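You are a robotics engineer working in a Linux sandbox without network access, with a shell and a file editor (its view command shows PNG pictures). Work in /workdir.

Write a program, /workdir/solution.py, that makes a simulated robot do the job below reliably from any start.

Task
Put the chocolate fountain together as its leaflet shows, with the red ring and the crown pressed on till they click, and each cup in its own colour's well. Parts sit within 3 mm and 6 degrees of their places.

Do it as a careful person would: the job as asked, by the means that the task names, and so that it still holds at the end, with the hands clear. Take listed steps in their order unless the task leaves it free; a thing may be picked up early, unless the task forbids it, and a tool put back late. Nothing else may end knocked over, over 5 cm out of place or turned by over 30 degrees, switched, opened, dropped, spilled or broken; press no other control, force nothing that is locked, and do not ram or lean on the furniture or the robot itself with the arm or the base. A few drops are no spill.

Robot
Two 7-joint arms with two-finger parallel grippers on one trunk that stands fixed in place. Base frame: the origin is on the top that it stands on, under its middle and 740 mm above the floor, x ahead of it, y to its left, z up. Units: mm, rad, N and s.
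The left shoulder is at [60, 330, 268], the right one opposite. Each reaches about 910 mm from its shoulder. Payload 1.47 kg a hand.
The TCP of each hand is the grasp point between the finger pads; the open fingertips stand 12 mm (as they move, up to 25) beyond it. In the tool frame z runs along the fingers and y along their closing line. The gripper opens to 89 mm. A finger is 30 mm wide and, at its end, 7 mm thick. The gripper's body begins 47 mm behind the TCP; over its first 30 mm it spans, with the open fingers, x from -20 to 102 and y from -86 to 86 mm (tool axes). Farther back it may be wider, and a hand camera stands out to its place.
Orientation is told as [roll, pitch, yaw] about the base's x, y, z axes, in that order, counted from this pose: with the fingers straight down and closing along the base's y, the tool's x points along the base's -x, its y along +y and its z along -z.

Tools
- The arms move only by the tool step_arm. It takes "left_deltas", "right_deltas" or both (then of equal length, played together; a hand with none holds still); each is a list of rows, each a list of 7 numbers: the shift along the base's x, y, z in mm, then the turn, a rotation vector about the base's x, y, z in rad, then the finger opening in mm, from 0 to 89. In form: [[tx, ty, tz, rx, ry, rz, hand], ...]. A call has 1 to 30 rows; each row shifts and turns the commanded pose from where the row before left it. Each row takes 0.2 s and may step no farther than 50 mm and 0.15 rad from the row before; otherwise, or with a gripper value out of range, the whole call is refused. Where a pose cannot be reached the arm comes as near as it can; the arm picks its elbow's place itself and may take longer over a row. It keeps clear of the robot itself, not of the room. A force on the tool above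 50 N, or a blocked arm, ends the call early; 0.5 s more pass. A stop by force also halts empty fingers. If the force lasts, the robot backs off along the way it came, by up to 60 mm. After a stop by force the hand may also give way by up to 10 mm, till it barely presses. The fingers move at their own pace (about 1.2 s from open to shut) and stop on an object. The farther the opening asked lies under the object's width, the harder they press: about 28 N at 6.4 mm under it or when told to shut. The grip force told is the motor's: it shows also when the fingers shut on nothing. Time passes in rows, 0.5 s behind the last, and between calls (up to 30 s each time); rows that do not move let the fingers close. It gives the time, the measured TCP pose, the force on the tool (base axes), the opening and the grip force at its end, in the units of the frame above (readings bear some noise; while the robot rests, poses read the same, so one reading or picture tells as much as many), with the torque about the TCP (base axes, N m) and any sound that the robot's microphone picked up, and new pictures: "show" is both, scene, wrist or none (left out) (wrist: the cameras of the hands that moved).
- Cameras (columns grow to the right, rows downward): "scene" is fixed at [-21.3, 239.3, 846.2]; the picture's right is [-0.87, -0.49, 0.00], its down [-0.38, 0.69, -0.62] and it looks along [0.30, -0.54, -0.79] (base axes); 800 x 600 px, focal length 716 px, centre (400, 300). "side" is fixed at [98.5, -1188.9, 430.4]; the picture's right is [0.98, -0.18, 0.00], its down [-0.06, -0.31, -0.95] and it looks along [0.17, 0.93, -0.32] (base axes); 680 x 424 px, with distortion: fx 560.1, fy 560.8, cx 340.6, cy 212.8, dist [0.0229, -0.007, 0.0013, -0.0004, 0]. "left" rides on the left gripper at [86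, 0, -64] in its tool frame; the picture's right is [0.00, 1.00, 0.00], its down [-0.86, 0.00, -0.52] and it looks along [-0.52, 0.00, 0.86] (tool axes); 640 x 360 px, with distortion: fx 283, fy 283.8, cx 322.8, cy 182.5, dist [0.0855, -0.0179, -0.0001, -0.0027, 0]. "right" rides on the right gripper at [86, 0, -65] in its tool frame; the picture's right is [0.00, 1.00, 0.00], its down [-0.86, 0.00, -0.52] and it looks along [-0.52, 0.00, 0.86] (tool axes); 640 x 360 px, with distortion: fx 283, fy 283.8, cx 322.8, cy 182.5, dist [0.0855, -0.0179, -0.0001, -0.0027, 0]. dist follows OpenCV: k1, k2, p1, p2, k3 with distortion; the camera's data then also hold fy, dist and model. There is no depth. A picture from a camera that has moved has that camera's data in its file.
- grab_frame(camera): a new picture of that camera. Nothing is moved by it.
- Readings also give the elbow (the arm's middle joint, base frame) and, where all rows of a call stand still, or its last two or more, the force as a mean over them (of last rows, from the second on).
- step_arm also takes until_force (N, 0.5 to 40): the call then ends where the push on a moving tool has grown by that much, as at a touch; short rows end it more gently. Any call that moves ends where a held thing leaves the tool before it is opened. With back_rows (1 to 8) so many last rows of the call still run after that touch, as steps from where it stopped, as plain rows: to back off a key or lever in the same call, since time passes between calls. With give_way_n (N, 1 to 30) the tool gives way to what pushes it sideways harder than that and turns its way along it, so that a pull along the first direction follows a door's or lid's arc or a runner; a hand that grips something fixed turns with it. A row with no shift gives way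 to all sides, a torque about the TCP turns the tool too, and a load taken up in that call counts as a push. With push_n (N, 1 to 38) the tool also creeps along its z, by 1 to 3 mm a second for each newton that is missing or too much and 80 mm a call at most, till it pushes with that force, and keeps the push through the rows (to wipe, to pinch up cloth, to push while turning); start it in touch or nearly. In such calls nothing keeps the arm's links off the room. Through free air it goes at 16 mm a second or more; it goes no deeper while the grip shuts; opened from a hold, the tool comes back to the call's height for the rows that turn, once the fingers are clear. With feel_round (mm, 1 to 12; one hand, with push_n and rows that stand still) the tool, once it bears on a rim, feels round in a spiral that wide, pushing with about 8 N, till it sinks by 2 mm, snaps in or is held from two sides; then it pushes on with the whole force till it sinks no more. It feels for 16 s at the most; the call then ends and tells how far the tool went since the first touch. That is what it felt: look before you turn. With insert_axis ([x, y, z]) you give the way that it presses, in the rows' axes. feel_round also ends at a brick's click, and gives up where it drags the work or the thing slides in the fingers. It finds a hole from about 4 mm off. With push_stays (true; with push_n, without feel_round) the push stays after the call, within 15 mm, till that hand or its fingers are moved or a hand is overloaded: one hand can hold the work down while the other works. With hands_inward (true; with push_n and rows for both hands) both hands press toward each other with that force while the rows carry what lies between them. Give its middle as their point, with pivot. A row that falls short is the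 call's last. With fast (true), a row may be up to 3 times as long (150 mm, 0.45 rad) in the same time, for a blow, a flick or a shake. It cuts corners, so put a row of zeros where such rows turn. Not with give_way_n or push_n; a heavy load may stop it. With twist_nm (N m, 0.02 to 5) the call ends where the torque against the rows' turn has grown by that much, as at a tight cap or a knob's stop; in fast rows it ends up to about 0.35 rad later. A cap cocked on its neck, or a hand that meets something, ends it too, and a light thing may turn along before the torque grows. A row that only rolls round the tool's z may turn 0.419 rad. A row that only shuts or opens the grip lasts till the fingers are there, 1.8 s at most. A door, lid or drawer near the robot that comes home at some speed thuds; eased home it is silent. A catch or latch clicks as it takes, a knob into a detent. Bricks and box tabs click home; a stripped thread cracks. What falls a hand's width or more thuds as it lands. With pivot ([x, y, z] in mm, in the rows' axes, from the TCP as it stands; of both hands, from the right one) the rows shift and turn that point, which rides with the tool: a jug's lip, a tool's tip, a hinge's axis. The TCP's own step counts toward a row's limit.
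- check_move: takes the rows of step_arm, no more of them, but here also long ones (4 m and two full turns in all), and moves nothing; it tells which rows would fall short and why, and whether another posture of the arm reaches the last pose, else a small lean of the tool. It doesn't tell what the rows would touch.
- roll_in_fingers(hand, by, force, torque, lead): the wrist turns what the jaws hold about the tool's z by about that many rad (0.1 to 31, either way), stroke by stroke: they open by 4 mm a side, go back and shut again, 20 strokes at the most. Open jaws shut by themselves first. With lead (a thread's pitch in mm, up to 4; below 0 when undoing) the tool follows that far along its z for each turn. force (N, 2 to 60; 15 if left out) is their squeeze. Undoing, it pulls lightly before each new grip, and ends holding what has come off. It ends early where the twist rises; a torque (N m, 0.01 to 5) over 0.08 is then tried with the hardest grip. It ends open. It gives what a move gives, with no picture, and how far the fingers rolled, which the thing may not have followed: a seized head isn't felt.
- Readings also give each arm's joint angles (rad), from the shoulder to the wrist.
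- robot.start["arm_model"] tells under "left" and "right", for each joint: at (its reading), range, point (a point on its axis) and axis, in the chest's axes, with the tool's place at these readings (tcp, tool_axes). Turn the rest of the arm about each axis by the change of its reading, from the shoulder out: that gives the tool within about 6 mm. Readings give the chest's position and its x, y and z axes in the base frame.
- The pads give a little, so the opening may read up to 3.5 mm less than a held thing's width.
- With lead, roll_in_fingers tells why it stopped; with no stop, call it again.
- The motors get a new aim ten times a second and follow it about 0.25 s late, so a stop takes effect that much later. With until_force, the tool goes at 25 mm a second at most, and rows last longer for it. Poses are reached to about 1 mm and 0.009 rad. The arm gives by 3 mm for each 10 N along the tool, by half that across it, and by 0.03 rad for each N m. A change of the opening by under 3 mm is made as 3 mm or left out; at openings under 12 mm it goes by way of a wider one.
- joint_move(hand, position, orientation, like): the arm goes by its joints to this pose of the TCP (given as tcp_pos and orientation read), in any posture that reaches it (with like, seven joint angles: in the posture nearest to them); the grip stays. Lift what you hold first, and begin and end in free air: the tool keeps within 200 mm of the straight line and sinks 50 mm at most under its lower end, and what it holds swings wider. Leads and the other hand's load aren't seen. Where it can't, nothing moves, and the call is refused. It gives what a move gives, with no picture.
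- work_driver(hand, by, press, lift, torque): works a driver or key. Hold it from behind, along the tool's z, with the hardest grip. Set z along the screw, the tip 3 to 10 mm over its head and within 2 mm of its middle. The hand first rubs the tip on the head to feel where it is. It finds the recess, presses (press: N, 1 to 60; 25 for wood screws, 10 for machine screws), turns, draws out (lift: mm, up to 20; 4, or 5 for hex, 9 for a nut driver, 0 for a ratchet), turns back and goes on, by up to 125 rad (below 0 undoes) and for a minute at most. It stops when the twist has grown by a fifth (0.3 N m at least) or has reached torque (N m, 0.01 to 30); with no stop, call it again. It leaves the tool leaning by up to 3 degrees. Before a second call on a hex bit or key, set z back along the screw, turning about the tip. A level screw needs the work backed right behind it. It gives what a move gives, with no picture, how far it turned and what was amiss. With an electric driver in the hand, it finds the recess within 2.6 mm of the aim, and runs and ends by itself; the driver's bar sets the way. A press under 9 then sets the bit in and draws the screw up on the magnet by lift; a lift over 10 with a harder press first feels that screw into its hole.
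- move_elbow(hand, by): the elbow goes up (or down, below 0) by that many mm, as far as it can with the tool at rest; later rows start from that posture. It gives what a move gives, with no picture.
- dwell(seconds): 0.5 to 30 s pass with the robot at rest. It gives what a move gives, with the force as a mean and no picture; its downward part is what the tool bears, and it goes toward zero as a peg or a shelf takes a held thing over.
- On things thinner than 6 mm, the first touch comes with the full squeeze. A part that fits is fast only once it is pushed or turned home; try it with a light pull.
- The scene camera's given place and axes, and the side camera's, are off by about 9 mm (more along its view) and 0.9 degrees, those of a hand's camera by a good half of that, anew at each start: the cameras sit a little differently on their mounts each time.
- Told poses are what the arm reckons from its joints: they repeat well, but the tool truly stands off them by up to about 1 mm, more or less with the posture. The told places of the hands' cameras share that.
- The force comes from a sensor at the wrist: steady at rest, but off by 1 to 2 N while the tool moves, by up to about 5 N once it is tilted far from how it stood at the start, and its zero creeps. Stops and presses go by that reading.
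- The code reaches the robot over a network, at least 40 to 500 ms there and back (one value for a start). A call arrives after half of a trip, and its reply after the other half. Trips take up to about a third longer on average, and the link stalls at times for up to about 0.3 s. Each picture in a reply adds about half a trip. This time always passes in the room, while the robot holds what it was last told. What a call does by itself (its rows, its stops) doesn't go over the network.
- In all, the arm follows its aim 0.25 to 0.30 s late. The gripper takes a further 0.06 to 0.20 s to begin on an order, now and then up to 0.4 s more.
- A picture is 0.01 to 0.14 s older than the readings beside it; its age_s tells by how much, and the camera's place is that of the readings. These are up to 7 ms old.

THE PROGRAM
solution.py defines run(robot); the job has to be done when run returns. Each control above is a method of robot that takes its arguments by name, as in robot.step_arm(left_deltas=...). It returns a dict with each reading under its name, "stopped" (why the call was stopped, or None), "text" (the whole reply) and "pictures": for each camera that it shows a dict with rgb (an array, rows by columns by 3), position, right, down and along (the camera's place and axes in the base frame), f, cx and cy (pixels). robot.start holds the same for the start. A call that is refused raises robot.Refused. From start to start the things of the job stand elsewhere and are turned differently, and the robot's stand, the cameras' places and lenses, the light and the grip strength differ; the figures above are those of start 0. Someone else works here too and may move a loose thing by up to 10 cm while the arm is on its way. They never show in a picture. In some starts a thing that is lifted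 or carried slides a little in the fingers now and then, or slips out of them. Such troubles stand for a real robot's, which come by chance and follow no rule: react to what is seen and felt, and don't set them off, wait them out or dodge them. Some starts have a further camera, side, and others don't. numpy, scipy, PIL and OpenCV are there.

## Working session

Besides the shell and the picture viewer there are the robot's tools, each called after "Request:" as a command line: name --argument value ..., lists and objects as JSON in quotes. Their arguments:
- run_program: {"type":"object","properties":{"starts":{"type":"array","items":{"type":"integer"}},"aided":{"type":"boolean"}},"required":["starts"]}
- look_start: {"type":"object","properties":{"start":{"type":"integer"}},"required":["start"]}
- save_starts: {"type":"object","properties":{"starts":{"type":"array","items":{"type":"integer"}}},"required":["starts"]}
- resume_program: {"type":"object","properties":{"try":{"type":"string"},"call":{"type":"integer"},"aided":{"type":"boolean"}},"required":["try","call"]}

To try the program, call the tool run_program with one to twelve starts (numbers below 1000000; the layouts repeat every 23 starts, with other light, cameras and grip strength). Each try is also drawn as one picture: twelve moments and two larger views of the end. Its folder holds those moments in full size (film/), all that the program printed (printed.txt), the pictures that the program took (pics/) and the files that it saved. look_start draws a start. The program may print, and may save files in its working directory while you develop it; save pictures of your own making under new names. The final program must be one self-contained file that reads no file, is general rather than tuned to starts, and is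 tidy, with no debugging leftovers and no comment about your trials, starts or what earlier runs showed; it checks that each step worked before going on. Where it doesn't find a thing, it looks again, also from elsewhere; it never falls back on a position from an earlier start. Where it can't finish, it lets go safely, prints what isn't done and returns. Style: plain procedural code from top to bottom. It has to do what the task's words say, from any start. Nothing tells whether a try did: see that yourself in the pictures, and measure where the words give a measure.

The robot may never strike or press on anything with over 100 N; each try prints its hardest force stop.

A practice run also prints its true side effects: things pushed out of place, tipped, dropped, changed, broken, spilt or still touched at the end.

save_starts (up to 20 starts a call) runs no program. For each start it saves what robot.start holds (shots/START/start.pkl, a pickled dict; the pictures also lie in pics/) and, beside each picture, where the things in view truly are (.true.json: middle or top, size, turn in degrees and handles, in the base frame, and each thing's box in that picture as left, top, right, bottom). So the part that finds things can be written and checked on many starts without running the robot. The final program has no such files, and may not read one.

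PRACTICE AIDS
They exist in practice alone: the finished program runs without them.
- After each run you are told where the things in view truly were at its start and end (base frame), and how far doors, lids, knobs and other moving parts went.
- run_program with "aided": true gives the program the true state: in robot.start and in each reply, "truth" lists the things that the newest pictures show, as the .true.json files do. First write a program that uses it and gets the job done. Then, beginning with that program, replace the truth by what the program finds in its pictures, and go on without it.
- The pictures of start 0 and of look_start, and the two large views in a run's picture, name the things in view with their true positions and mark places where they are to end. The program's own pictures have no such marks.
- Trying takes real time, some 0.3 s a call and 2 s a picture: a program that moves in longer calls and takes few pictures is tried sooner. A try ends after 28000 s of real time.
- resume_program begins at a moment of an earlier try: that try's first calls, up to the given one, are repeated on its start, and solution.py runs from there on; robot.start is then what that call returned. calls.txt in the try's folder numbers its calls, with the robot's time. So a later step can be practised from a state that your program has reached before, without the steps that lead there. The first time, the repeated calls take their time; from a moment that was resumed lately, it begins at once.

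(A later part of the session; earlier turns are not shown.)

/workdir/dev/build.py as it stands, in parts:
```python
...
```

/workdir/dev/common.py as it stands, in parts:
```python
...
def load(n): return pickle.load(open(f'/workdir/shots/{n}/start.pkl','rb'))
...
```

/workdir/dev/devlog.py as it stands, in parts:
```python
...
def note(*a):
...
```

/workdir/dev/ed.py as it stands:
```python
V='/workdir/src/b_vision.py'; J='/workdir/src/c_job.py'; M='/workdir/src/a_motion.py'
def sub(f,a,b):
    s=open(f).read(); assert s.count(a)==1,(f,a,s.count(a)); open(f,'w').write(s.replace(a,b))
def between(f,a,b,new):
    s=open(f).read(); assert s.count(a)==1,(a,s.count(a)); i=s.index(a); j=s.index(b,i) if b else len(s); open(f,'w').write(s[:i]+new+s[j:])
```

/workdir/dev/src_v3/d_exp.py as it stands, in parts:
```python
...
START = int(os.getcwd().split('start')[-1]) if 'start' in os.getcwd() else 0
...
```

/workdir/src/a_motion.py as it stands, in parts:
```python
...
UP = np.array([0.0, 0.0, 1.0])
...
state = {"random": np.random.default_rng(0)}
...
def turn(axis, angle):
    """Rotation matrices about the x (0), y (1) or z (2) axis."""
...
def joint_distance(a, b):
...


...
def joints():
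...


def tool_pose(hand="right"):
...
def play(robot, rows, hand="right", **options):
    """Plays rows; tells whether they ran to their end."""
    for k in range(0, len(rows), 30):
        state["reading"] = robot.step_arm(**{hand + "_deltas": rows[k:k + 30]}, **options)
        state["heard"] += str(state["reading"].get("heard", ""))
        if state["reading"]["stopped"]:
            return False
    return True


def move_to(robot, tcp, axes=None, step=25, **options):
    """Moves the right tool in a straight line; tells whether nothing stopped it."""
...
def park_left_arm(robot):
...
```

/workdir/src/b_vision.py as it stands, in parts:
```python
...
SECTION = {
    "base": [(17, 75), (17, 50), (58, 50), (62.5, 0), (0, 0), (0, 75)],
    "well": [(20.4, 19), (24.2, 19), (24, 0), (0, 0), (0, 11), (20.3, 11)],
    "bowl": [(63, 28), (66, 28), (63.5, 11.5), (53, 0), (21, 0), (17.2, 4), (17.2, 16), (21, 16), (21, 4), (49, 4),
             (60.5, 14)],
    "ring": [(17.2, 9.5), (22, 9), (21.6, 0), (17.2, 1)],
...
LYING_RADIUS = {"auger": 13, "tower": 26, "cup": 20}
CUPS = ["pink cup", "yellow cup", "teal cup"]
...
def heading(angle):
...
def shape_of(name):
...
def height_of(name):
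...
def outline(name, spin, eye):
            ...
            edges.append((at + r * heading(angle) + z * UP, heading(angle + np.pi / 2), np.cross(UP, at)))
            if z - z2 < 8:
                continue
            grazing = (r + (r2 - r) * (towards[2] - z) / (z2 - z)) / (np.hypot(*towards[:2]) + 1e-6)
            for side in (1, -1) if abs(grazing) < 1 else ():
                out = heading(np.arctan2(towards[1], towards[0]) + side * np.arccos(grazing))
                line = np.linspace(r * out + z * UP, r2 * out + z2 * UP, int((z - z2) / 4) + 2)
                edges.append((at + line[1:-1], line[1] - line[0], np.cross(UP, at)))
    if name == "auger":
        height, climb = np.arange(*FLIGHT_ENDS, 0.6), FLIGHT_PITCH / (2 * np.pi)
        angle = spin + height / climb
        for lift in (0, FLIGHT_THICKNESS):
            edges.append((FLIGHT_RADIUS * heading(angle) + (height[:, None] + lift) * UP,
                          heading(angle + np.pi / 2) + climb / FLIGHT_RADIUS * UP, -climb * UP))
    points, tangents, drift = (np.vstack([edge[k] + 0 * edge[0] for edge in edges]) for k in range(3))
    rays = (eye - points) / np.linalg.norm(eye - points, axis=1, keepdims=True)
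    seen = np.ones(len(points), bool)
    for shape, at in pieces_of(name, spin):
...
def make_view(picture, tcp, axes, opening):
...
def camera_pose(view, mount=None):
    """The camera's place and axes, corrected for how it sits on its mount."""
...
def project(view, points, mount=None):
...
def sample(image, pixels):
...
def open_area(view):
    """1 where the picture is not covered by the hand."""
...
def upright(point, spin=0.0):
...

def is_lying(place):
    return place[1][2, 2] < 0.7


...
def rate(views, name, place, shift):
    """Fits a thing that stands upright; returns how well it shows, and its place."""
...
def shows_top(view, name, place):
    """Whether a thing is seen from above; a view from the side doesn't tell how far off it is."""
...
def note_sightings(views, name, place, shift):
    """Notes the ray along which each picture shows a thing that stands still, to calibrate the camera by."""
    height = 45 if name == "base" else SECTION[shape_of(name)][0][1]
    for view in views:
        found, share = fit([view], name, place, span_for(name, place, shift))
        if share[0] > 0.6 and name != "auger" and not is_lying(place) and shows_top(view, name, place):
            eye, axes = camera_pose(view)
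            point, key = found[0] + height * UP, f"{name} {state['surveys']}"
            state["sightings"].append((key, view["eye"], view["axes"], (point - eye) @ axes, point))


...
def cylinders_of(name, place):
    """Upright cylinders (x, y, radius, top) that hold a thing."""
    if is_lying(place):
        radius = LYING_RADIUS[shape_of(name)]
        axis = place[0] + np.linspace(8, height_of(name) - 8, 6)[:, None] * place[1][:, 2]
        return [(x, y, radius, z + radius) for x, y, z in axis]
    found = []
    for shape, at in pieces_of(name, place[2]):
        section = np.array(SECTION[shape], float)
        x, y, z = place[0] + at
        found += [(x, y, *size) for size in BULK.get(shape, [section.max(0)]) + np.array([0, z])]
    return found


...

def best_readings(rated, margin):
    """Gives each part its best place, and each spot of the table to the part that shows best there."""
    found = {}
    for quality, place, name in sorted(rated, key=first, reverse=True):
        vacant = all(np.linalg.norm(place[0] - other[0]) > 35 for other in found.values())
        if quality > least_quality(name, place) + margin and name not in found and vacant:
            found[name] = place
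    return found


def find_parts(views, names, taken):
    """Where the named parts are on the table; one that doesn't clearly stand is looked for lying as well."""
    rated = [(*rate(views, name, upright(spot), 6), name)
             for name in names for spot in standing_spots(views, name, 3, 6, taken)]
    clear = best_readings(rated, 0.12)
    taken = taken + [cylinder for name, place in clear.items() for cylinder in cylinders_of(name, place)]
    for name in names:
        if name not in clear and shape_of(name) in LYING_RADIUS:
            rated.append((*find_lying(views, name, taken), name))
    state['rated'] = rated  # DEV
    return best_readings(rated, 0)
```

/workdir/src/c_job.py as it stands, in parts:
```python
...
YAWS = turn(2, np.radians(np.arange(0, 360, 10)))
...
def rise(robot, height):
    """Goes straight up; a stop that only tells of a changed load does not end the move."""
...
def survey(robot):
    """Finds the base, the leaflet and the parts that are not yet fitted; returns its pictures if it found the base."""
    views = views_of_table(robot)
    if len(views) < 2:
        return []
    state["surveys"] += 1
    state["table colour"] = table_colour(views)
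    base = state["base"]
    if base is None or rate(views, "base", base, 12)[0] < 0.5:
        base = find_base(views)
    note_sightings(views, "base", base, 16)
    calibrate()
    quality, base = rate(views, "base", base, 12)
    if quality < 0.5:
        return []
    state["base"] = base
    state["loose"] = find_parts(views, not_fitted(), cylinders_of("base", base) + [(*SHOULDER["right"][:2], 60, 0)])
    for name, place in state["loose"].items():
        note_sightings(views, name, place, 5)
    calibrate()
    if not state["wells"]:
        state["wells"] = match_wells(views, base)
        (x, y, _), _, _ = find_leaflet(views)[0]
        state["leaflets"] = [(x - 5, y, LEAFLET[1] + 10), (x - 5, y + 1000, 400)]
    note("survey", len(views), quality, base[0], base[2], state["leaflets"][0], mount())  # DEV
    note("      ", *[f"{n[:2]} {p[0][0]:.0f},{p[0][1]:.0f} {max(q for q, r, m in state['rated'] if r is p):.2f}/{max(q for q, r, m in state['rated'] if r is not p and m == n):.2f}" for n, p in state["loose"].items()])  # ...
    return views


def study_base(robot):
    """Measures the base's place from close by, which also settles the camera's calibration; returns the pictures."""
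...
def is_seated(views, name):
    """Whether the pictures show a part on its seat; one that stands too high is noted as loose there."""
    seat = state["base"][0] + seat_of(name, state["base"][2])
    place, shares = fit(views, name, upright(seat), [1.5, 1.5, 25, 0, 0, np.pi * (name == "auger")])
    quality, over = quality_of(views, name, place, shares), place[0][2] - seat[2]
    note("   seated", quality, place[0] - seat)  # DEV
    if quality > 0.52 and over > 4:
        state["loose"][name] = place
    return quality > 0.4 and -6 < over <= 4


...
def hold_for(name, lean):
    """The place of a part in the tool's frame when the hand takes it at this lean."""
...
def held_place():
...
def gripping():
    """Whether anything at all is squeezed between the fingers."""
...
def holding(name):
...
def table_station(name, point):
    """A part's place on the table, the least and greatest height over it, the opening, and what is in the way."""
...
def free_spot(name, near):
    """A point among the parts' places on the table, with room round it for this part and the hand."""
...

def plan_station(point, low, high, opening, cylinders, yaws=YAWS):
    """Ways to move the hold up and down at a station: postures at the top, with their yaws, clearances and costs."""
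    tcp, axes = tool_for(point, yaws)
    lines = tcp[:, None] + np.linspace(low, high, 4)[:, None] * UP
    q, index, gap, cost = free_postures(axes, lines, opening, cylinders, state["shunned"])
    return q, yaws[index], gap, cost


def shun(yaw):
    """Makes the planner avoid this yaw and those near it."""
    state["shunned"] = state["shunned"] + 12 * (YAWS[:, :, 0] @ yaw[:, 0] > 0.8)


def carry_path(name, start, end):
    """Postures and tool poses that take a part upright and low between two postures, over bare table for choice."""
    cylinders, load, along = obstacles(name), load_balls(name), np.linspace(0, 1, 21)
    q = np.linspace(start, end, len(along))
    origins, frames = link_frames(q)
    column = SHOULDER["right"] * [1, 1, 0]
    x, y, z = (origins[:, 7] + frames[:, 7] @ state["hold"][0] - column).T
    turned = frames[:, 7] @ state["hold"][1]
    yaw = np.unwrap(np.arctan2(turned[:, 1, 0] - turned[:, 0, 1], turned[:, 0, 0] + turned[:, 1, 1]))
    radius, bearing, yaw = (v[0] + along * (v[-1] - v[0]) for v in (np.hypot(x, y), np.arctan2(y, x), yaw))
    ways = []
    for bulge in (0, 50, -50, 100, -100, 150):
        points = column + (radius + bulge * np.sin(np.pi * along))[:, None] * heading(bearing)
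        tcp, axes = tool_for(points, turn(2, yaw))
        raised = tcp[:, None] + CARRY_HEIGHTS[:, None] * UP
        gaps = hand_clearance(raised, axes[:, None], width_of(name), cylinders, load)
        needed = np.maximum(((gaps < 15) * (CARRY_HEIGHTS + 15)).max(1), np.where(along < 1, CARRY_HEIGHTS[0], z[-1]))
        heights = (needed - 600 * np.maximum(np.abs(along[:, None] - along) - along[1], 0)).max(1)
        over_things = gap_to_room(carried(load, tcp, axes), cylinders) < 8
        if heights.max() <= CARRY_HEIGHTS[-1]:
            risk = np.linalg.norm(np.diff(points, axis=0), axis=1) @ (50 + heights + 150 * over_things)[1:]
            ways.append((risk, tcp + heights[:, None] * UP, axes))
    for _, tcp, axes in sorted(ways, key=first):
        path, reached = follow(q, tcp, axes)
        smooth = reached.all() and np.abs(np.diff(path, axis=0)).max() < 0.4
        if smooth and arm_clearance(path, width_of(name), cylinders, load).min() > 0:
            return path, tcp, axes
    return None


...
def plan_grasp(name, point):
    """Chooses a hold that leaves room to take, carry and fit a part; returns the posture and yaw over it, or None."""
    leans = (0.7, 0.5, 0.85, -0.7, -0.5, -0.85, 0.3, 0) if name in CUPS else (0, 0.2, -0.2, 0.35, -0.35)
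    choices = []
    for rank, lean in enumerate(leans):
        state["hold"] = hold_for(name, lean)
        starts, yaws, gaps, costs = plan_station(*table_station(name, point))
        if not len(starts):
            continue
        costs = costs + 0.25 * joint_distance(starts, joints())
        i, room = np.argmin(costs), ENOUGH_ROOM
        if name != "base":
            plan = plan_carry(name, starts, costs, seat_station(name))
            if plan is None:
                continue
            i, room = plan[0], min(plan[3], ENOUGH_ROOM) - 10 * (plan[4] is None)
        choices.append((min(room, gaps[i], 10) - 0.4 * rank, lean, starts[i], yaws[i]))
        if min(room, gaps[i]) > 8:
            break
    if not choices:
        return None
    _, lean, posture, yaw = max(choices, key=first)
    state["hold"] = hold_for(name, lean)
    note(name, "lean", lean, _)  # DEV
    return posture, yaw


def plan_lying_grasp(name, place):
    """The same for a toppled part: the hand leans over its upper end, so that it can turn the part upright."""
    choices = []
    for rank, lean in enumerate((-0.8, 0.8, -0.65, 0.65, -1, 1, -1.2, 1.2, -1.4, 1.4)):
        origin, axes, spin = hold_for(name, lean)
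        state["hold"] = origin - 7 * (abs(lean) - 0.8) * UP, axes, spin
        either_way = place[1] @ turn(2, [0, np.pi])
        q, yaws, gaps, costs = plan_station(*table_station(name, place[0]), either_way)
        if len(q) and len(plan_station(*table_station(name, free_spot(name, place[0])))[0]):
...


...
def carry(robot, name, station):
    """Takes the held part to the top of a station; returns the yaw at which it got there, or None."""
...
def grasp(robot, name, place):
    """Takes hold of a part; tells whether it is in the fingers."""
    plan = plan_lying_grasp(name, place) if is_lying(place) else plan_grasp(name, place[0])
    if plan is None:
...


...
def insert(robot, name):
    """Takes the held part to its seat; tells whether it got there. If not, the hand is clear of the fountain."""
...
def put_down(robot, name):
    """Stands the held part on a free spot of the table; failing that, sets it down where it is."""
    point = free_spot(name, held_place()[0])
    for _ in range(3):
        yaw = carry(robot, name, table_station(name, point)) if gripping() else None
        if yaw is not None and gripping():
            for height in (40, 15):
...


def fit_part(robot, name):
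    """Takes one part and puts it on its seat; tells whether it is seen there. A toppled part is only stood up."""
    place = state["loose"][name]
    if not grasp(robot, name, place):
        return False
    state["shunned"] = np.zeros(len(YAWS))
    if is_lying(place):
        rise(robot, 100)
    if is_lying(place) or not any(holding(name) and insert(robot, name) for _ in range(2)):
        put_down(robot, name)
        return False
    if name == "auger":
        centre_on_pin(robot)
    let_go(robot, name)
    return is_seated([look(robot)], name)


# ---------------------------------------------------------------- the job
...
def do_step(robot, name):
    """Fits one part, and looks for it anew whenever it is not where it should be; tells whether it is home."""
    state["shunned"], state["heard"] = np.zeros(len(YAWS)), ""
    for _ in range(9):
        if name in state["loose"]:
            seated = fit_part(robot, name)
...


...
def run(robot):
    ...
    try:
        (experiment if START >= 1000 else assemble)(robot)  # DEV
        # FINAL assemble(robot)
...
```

View /tmp/sheet.png

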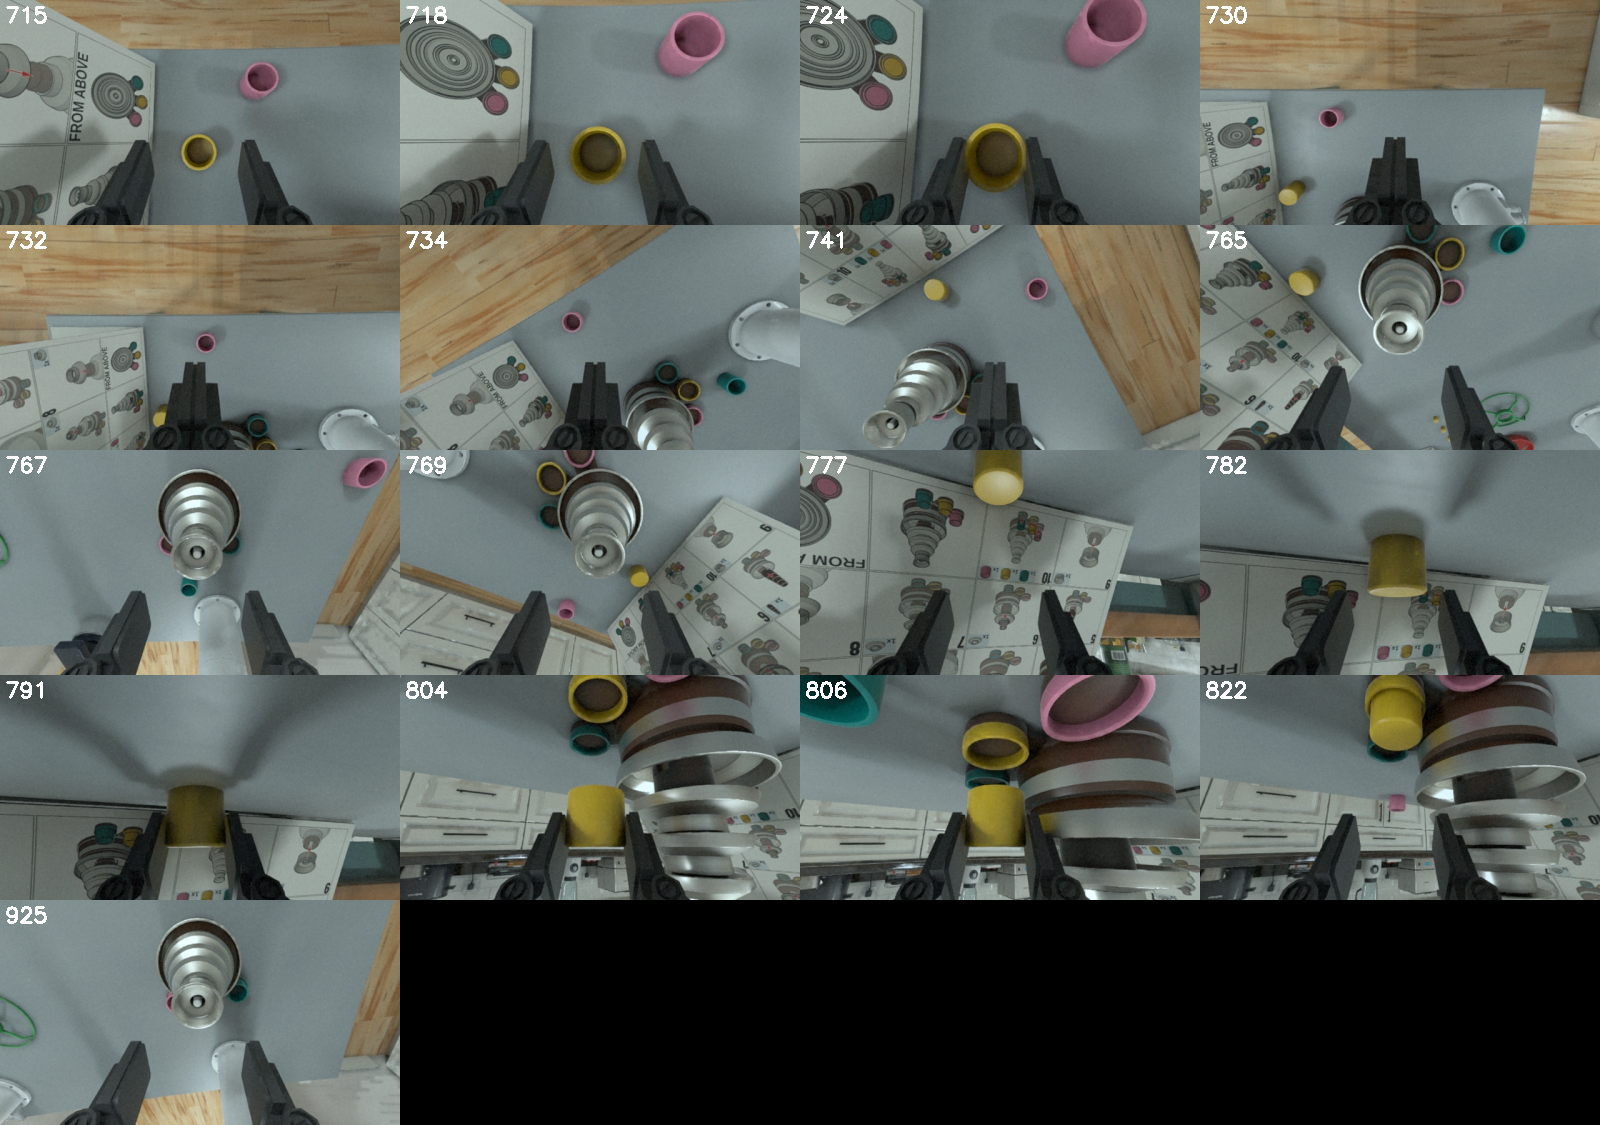

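```bash
cd /workdir/dev && cat > fin.py <<'E'
# views from the saved pictures of any run (also final builds)
from vis import *
import json, c_job as C
C.note=lambda *a: None; C.mount=lambda: None
CAM=np.array([[0,1,0],[-0.857,0,-0.515],[-0.515,0,0.857]]).T
def pic_view(run,k,opening=0):
    p=f'/workdir/runs/{run}/pics/{k:03d}_right'; d=json.load(open(p+'.json')); d['rgb']=cv2.imread(p+'.png')[...,::-1].copy()
    A=np.array([d[x] for x in('right','down','along')]).T@CAM.T
    v=make_view(d,np.array(d['position'])-A@[86,0,-65],A,opening); v['rgb']=d['rgb']; v['k']=k; return v
def numbers(run):
    return sorted((int(os.path.basename(p).split('_')[0]),json.load(open(p))['position']) for p in glob.glob(f'/workdir/runs/{run}/pics/*_right.json'))
def surveys(run):
    out=[];cur=[]
    for k,p in numbers(run)[1:]+[(0,[0,0,0])]:
        if abs(p[2]-400)<2.5: cur.append(k)
        else:
            if len(cur)>=8: out+=[cur[i:i+12] for i in range(0,len(cur),12)]
            cur=[]
    return out
def fresh(): state.update(leaflets=[(430,-150,800)],mount=np.zeros(6),sightings=[],surveys=0,base=None,wells={},loose={},fitted=[])
def resurvey(run,ks):
    views=[pic_view(run,k) for k in ks]; C.views_of_table=lambda r: views; C.survey(None); return views
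E
cat > t13.py <<'E'
from fin import *
def ends(views,name,place):
    out=[]
    for v in views:
        o,a,_=place; top=o+34*a[:,2]; ray=camera_pose(v)[0]-top; c=ray@a[:,2]/np.linalg.norm(ray)
        px=project(v,top+(np.array([4,8,12,18.4])[:,None,None]*heading(np.arange(0,6.2,0.26)))@a.T)
        if c>0.4 and sample(open_area(v),px).min()>0.9:
            g=sample(v['colours'],px).mean(-1); out.append((c,g[3].mean()-g[:3].mean(),g[:3].std()))
    return np.array(out)
run='024_start101'; S=surveys(run); print(S); fresh()
for ks,f in ((S[0],[]),(S[-1],C.STACK)):
    state['fitted']=list(f); views=resurvey(run,ks)
    for n in CUPS:
        p=state['loose'][n]; e=ends(views,n,p); print(n,p[0].round(),'q %.2f'%rate(views,n,p,2)[0],'cos',e[:,0].round(2),'dark',e[:,1].round(2),'std',e[:,2].round(2))
E
python3 t13.py
```

```text
[[5, 8, 10, 13, 16, 19, 22, 24, 27, 31, 38, 40], [76, 78, 81, 83, 86, 89, 92, 94, 96, 100, 106, 108], [185, 187, 189, 192, 194, 197, 199, 201, 203, 207, 212, 214], [249, 251, 253, 255, 258, 261, 264, 266, 268, 272, 277, 280], [463, 467, 469, 474, 476, 480, 482, 484, 486, 489, 495, 497], [730, 732, 734, 739, 741, 744, 746, 748, 750, 752, 757, 759]]
pink cup [ 393. -554.    0.] q 0.96 cos [0.89 0.98 0.97 0.97 0.88] dark [1.34 1.08 1.08 1.02 1.18] std [0.28 0.16 0.17 0.18 0.26]
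yellow cup [ 469. -466.    0.] q 0.95 cos [0.77 0.9  0.89 0.83 0.97 0.83 0.73] dark [1.05 1.31 1.18 1.08 1.06 0.6  0.83] std [0.28 0.14 0.15 0.2  0.2  0.46 0.24]
teal cup [ 165. -261.    0.] q 0.93 cos [0.76 0.93 0.83 0.98] dark [1.23 1.02 0.96 0.85] std [0.25 0.14 0.19 0.13]
pink cup [ 395. -555.    0.] q 0.95 cos [0.9  0.98 0.98 0.98 0.91] dark [1.29 1.09 1.09 0.89 0.97] std [0.24 0.2  0.17 0.18 0.27]
yellow cup [ 494. -379.    0.] q 0.80 cos [0.71 0.89 0.94 0.81 0.83 0.78] dark [-0.19 -0.19 -0.15 -0.35  0.01 -0.02] std [0.06 0.04 0.03 0.05 0.02 0.03]
teal cup [ 165. -261.    0.] q 0.92 cos [0.74 0.91 0.82 0.97] dark [0.98 0.98 0.96 0.9 ] std [0.23 0.15 0.16 0.11]
```

```bash
cd /workdir/dev && cp -r ../src src_v4 && python3 - <<'E'
from ed import *
sub(V,'''def is_lying(place):
    return place[1][2, 2] < 0.7
''','''def is_upright(place):
    return place[1][2, 2] > 0.7


def is_lying(place):
    return abs(place[1][2, 2]) <= 0.7


def end_for_end(name, place):
    """The place of a part that takes the same room but points the other way."""
    origin, axes, spin = place
    return origin + height_of(name) * axes[:, 2], axes @ turn(1, np.pi), spin
''')
sub(V,'''        return [(x, y, radius, z + radius) for x, y, z in axis]
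    found = []
''','''        return [(x, y, radius, z + radius) for x, y, z in axis]
    if not is_upright(place):
        return [(*place[0][:2], max(SECTION[shape_of(name)])[0], place[0][2])]
    found = []
''')
sub(V,'''def best_readings(rated, margin):''','''def pointed_rightly(views, name, place):
    """A cup's place, end for end if need be: its open end is the one that is darker in its middle than at its rim."""
    if name not in CUPS:
        return place
    rings = np.array([4, 8, 12, 18.4])[:, None, None] * heading(np.arange(0, 6.2, 0.26)) + height_of(name) * UP
    votes = 0
    for way, (origin, axes, _) in ((1, place), (-1, end_for_end(name, place))):
        for view in views:
            pixels = project(view, origin + rings @ axes.T)
            if shows_top(view, name, (origin, axes, 0)) and sample(open_area(view), pixels).min() > 0.9:
                light = sample(view["colours"], pixels).mean(-1)
                votes += way * np.clip(light[3].mean() - light[:3].mean() - 0.25, -0.3, 0.3)
    return place if votes >= 0 else end_for_end(name, place)


def best_readings(rated, margin):''')
sub(V,'''    return best_readings(rated, 0)''','''    return {name: pointed_rightly(views, name, place) for name, place in best_readings(rated, 0).items()}''')
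sub(V,"""name != "auger" and not is_lying(place) and shows_top""","""name != "auger" and is_upright(place) and shows_top""")
sub(J,'''max(q for q, r, m in state['rated'] if r is p):.2f}/{max(q for q, r, m in state['rated'] if r is not p and m == n):.2f}"''','''max(q for q, r, m in state['rated'] if m == n):.2f}{'' if is_upright(p) else ' LYING' if is_lying(p) else ' INVERTED'}"''')
sub(J,'''    """Whether the pictures show a part on its seat; one that stands too high is noted as loose there."""''','''    """Whether the pictures show a part on its seat; one that stands too high or upside down is noted as loose."""''')
sub(J,'''    if quality > 0.52 and over > 4:
        state["loose"][name] = place
    return quality > 0.4 and -6 < over <= 4
''','''    place = pointed_rightly(views, name, place)
    if quality > 0.52 and over > (4 if is_upright(place) else -6):
        state["loose"][name] = place
    return quality > 0.4 and -6 < over <= 4 and is_upright(place)
''')
sub(J,'''def plan_station(point, low, high, opening, cylinders, yaws=YAWS):
    """Ways to move the hold up and down at a station: postures at the top, with their yaws, clearances and costs."""
''','''def resting_yaws():
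    """The ways for the held part to be put down: upright, or on its side if the hand holds it upside down."""
    fingers = state["hold"][1][2]
    return YAWS if fingers[2] < 0 else YAWS @ turn(1, np.copysign(np.pi / 2, fingers[0]))


def resting_station(name, near):
    """The station at which to put the held part down on the table."""
    height = 0 if resting_yaws() is YAWS else LYING_RADIUS[shape_of(name)]
    return table_station(name, free_spot(name, near) + height * UP)


def plan_station(point, low, high, opening, cylinders, yaws=None):
    """Ways to move the hold up and down at a station: postures at the top, with their yaws, clearances and costs."""
    yaws = resting_yaws() if yaws is None else yaws
''')
sub(J,"(YAWS[:, :, 0] @ yaw[:, 0] > 0.8)","(YAWS[:, :, 1] @ yaw[:, 1] > 0.8)")
sub(J,'''    turned = frames[:, 7] @ state["hold"][1]
''','''    turned = frames[:, 7] @ state["hold"][1]
    if turned[[0, -1], 2, 2].min() < 0.7:
        return None
''')
between(J,"def plan_lying_grasp(name, place):","    if not choices:\n        return None\n    _, state",'''def plan_turning_grasp(name, place):
    """The same for a part that lies or stands upside down: the hand leans, so that it can give it a quarter turn."""
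    choices = []
    for rank, lean in enumerate((-0.8, 0.8, -0.65, 0.65, -1, 1, -1.2, 1.2, -1.4, 1.4)):
        origin, axes, spin = hold_for(name, lean)
        state["hold"], ways = (origin - 7 * (abs(lean) - 0.8) * UP, axes, spin), place[1] @ turn(2, [0, np.pi])
        if not is_lying(place):
            state["hold"], ways = end_for_end(name, state["hold"]), YAWS @ place[1]
        q, yaws, gaps, costs = plan_station(*table_station(name, place[0]), ways)
        if len(q) and len(plan_station(*resting_station(name, place[0]))[0]):
            best = np.argmin(costs + 0.25 * joint_distance(q, joints()))
            choices.append((min(gaps[best], 10) - 0.4 * rank, state["hold"], q[best], yaws[best]))
''')
sub(J,"plan = plan_lying_grasp(name, place) if is_lying(place) else plan_grasp(name, place[0])","plan = plan_grasp(name, place[0]) if is_upright(place) else plan_turning_grasp(name, place)")
sub(J,'''    """Stands the held part on a free spot of the table; failing that, sets it down where it is."""
    point = free_spot(name, held_place()[0])
    for _ in range(3):
        yaw = carry(robot, name, table_station(name, point)) if gripping() else None
''','''    """Puts the held part on a free spot of the table; failing that, sets it down where it is."""
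    station = resting_station(name, held_place()[0])
    point = station[0]
    for _ in range(3):
        yaw = carry(robot, name, station) if gripping() else None
''')
between(J,"def fit_part(robot, name):","    if name == \"auger\":\n        centre",'''def fit_part(robot, name):
    """Takes a part and puts it on its seat; tells whether it is seen there. One that isn't upright is only turned."""
    place = state["loose"][name]
    if not grasp(robot, name, place):
        print(f"The {name} was not taken; trying again")
        return False
    state["shunned"] = np.zeros(len(YAWS))
    if not is_upright(place):
        print(f"The {name} is not upright; turning it")
        rise(robot, 100)
        put_down(robot, name)
        return False
    if not any(holding(name) and insert(robot, name) for _ in range(2)):
        print(f"The {name} did not go in; putting it down" if gripping() else f"The {name} left the fingers")
        put_down(robot, name)
        return False
''')
sub(J,"    for _ in range(9):\n        if name in state","    for _ in range(13):\n        if name in state")
sub(M,'''        if state["reading"]["stopped"]:
            return False
    return True


def move_to''','''        if np.abs(state["reading"][hand + "_force"]).max() > 45 or "force" in str(state["reading"]["stopped"]) and "until_force" not in options: print("   STOP", sys._getframe(1).f_code.co_name, sys._getframe(2).f_code.co_name, state["reading"]["stopped"], state["reading"][hand + "_force"])  # DEV
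        if state["reading"]["stopped"]:
            return False
    return True


def move_to''')
E
cat > ../src/d_exp.py.new <<'E'


def cup_experiment(robot):
    park_left_arm(robot); survey(robot); study_base(robot)
    def turn_it(name, wrongly=False):
        state["shunned"] = np.zeros(len(YAWS))
        if name not in state["loose"]: return note("not found", name)
        if wrongly: state["loose"][name] = end_for_end(name, state["loose"][name])
        note("turning", name, wrongly, state["loose"][name][0], state["loose"][name][1][:, 2])
        fit_part(robot, name)
        if name not in state["loose"]: state["loose"][name] = upright(tool_pose()[0] * [1, 1, 0])
    for name in CUPS: turn_it(name, True)
    survey(robot)
    for k, name in enumerate(CUPS):
        if name in state["loose"] and is_lying(state["loose"][name]): turn_it(name, k == START % 3)
    survey(robot)
    for name in CUPS:
        note("step", name, do_step(robot, name))
E
cat ../src/d_exp.py.new >> ../src/d_exp.py; rm ../src/d_exp.py.new; python3 - <<'E'
import sys; sys.path.insert(0,'/workdir/dev')
from ed import *
sub(J,"(experiment if START >= 1000 else assemble)(robot)","(cup_experiment if START >= 2000 else experiment if START >= 1000 else assemble)(robot)")
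E
python3 build.py final && python3 lint.py; python3 build.py; cat > t14.py <<'E'
from fin import *
C.note=lambda *a: print('   ',*a)
run='024_start101'; S=surveys(run); fresh()
for ks,f in ((S[0],[]),(S[-1],C.STACK)):
    state['fitted']=list(f); views=resurvey(run,ks)
state['fitted']=C.STACK+CUPS; state['loose']={}
for ks in ([923,925,927],[822],[870],[919]):
    views=[pic_view(run,k,60 if len(ks)>1 else 48) for k in ks]; C.note=lambda *a: None
    print(ks,[(n,C.is_seated(views,n)) for n in CUPS],list(state['loose'])); state['loose']={}
E
python3 t14.py
```

```text
1583 lines
unused top ['run']
1674 lines
    survey 12 0.9374178647994995 [ 344.34271118 -290.0080958     0.        ] 3.136150478503954 (np.float64(528.223228562478), np.float64(-376.55354737332925), np.int64(220)) None
           ri 473,-4 0.97 pi 393,-554 0.96 ye 469,-466 0.95 sm 467,-241 0.93 cr 476,-365 0.93 te 165,-261 0.93 me 472,-122 0.92 la 178,-510 0.89 bo 271,-102 0.83 to 395,-480 0.80 au 295,-429 0.73
    survey 12 0.8294588923454285 [ 345.10687838 -289.82259758    0.        ] 3.1424765449501044 (np.float64(528.223228562478), np.float64(-376.55354737332925), np.int64(220)) None
           pi 395,-555 0.95 te 165,-261 0.92 ye 494,-379 0.80 INVERTED
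[923, 925, 927] [('pink cup', np.True_), ('yellow cup', np.False_), ('teal cup', np.True_)] ['yellow cup']
[822] [('pink cup', np.False_), ('yellow cup', np.False_), ('teal cup', np.False_)] ['yellow cup']
[870] [('pink cup', np.False_), ('yellow cup', np.False_), ('teal cup', np.True_)] ['yellow cup']
[919] [('pink cup', np.True_), ('yellow cup', np.False_), ('teal cup', np.True_)] []
```

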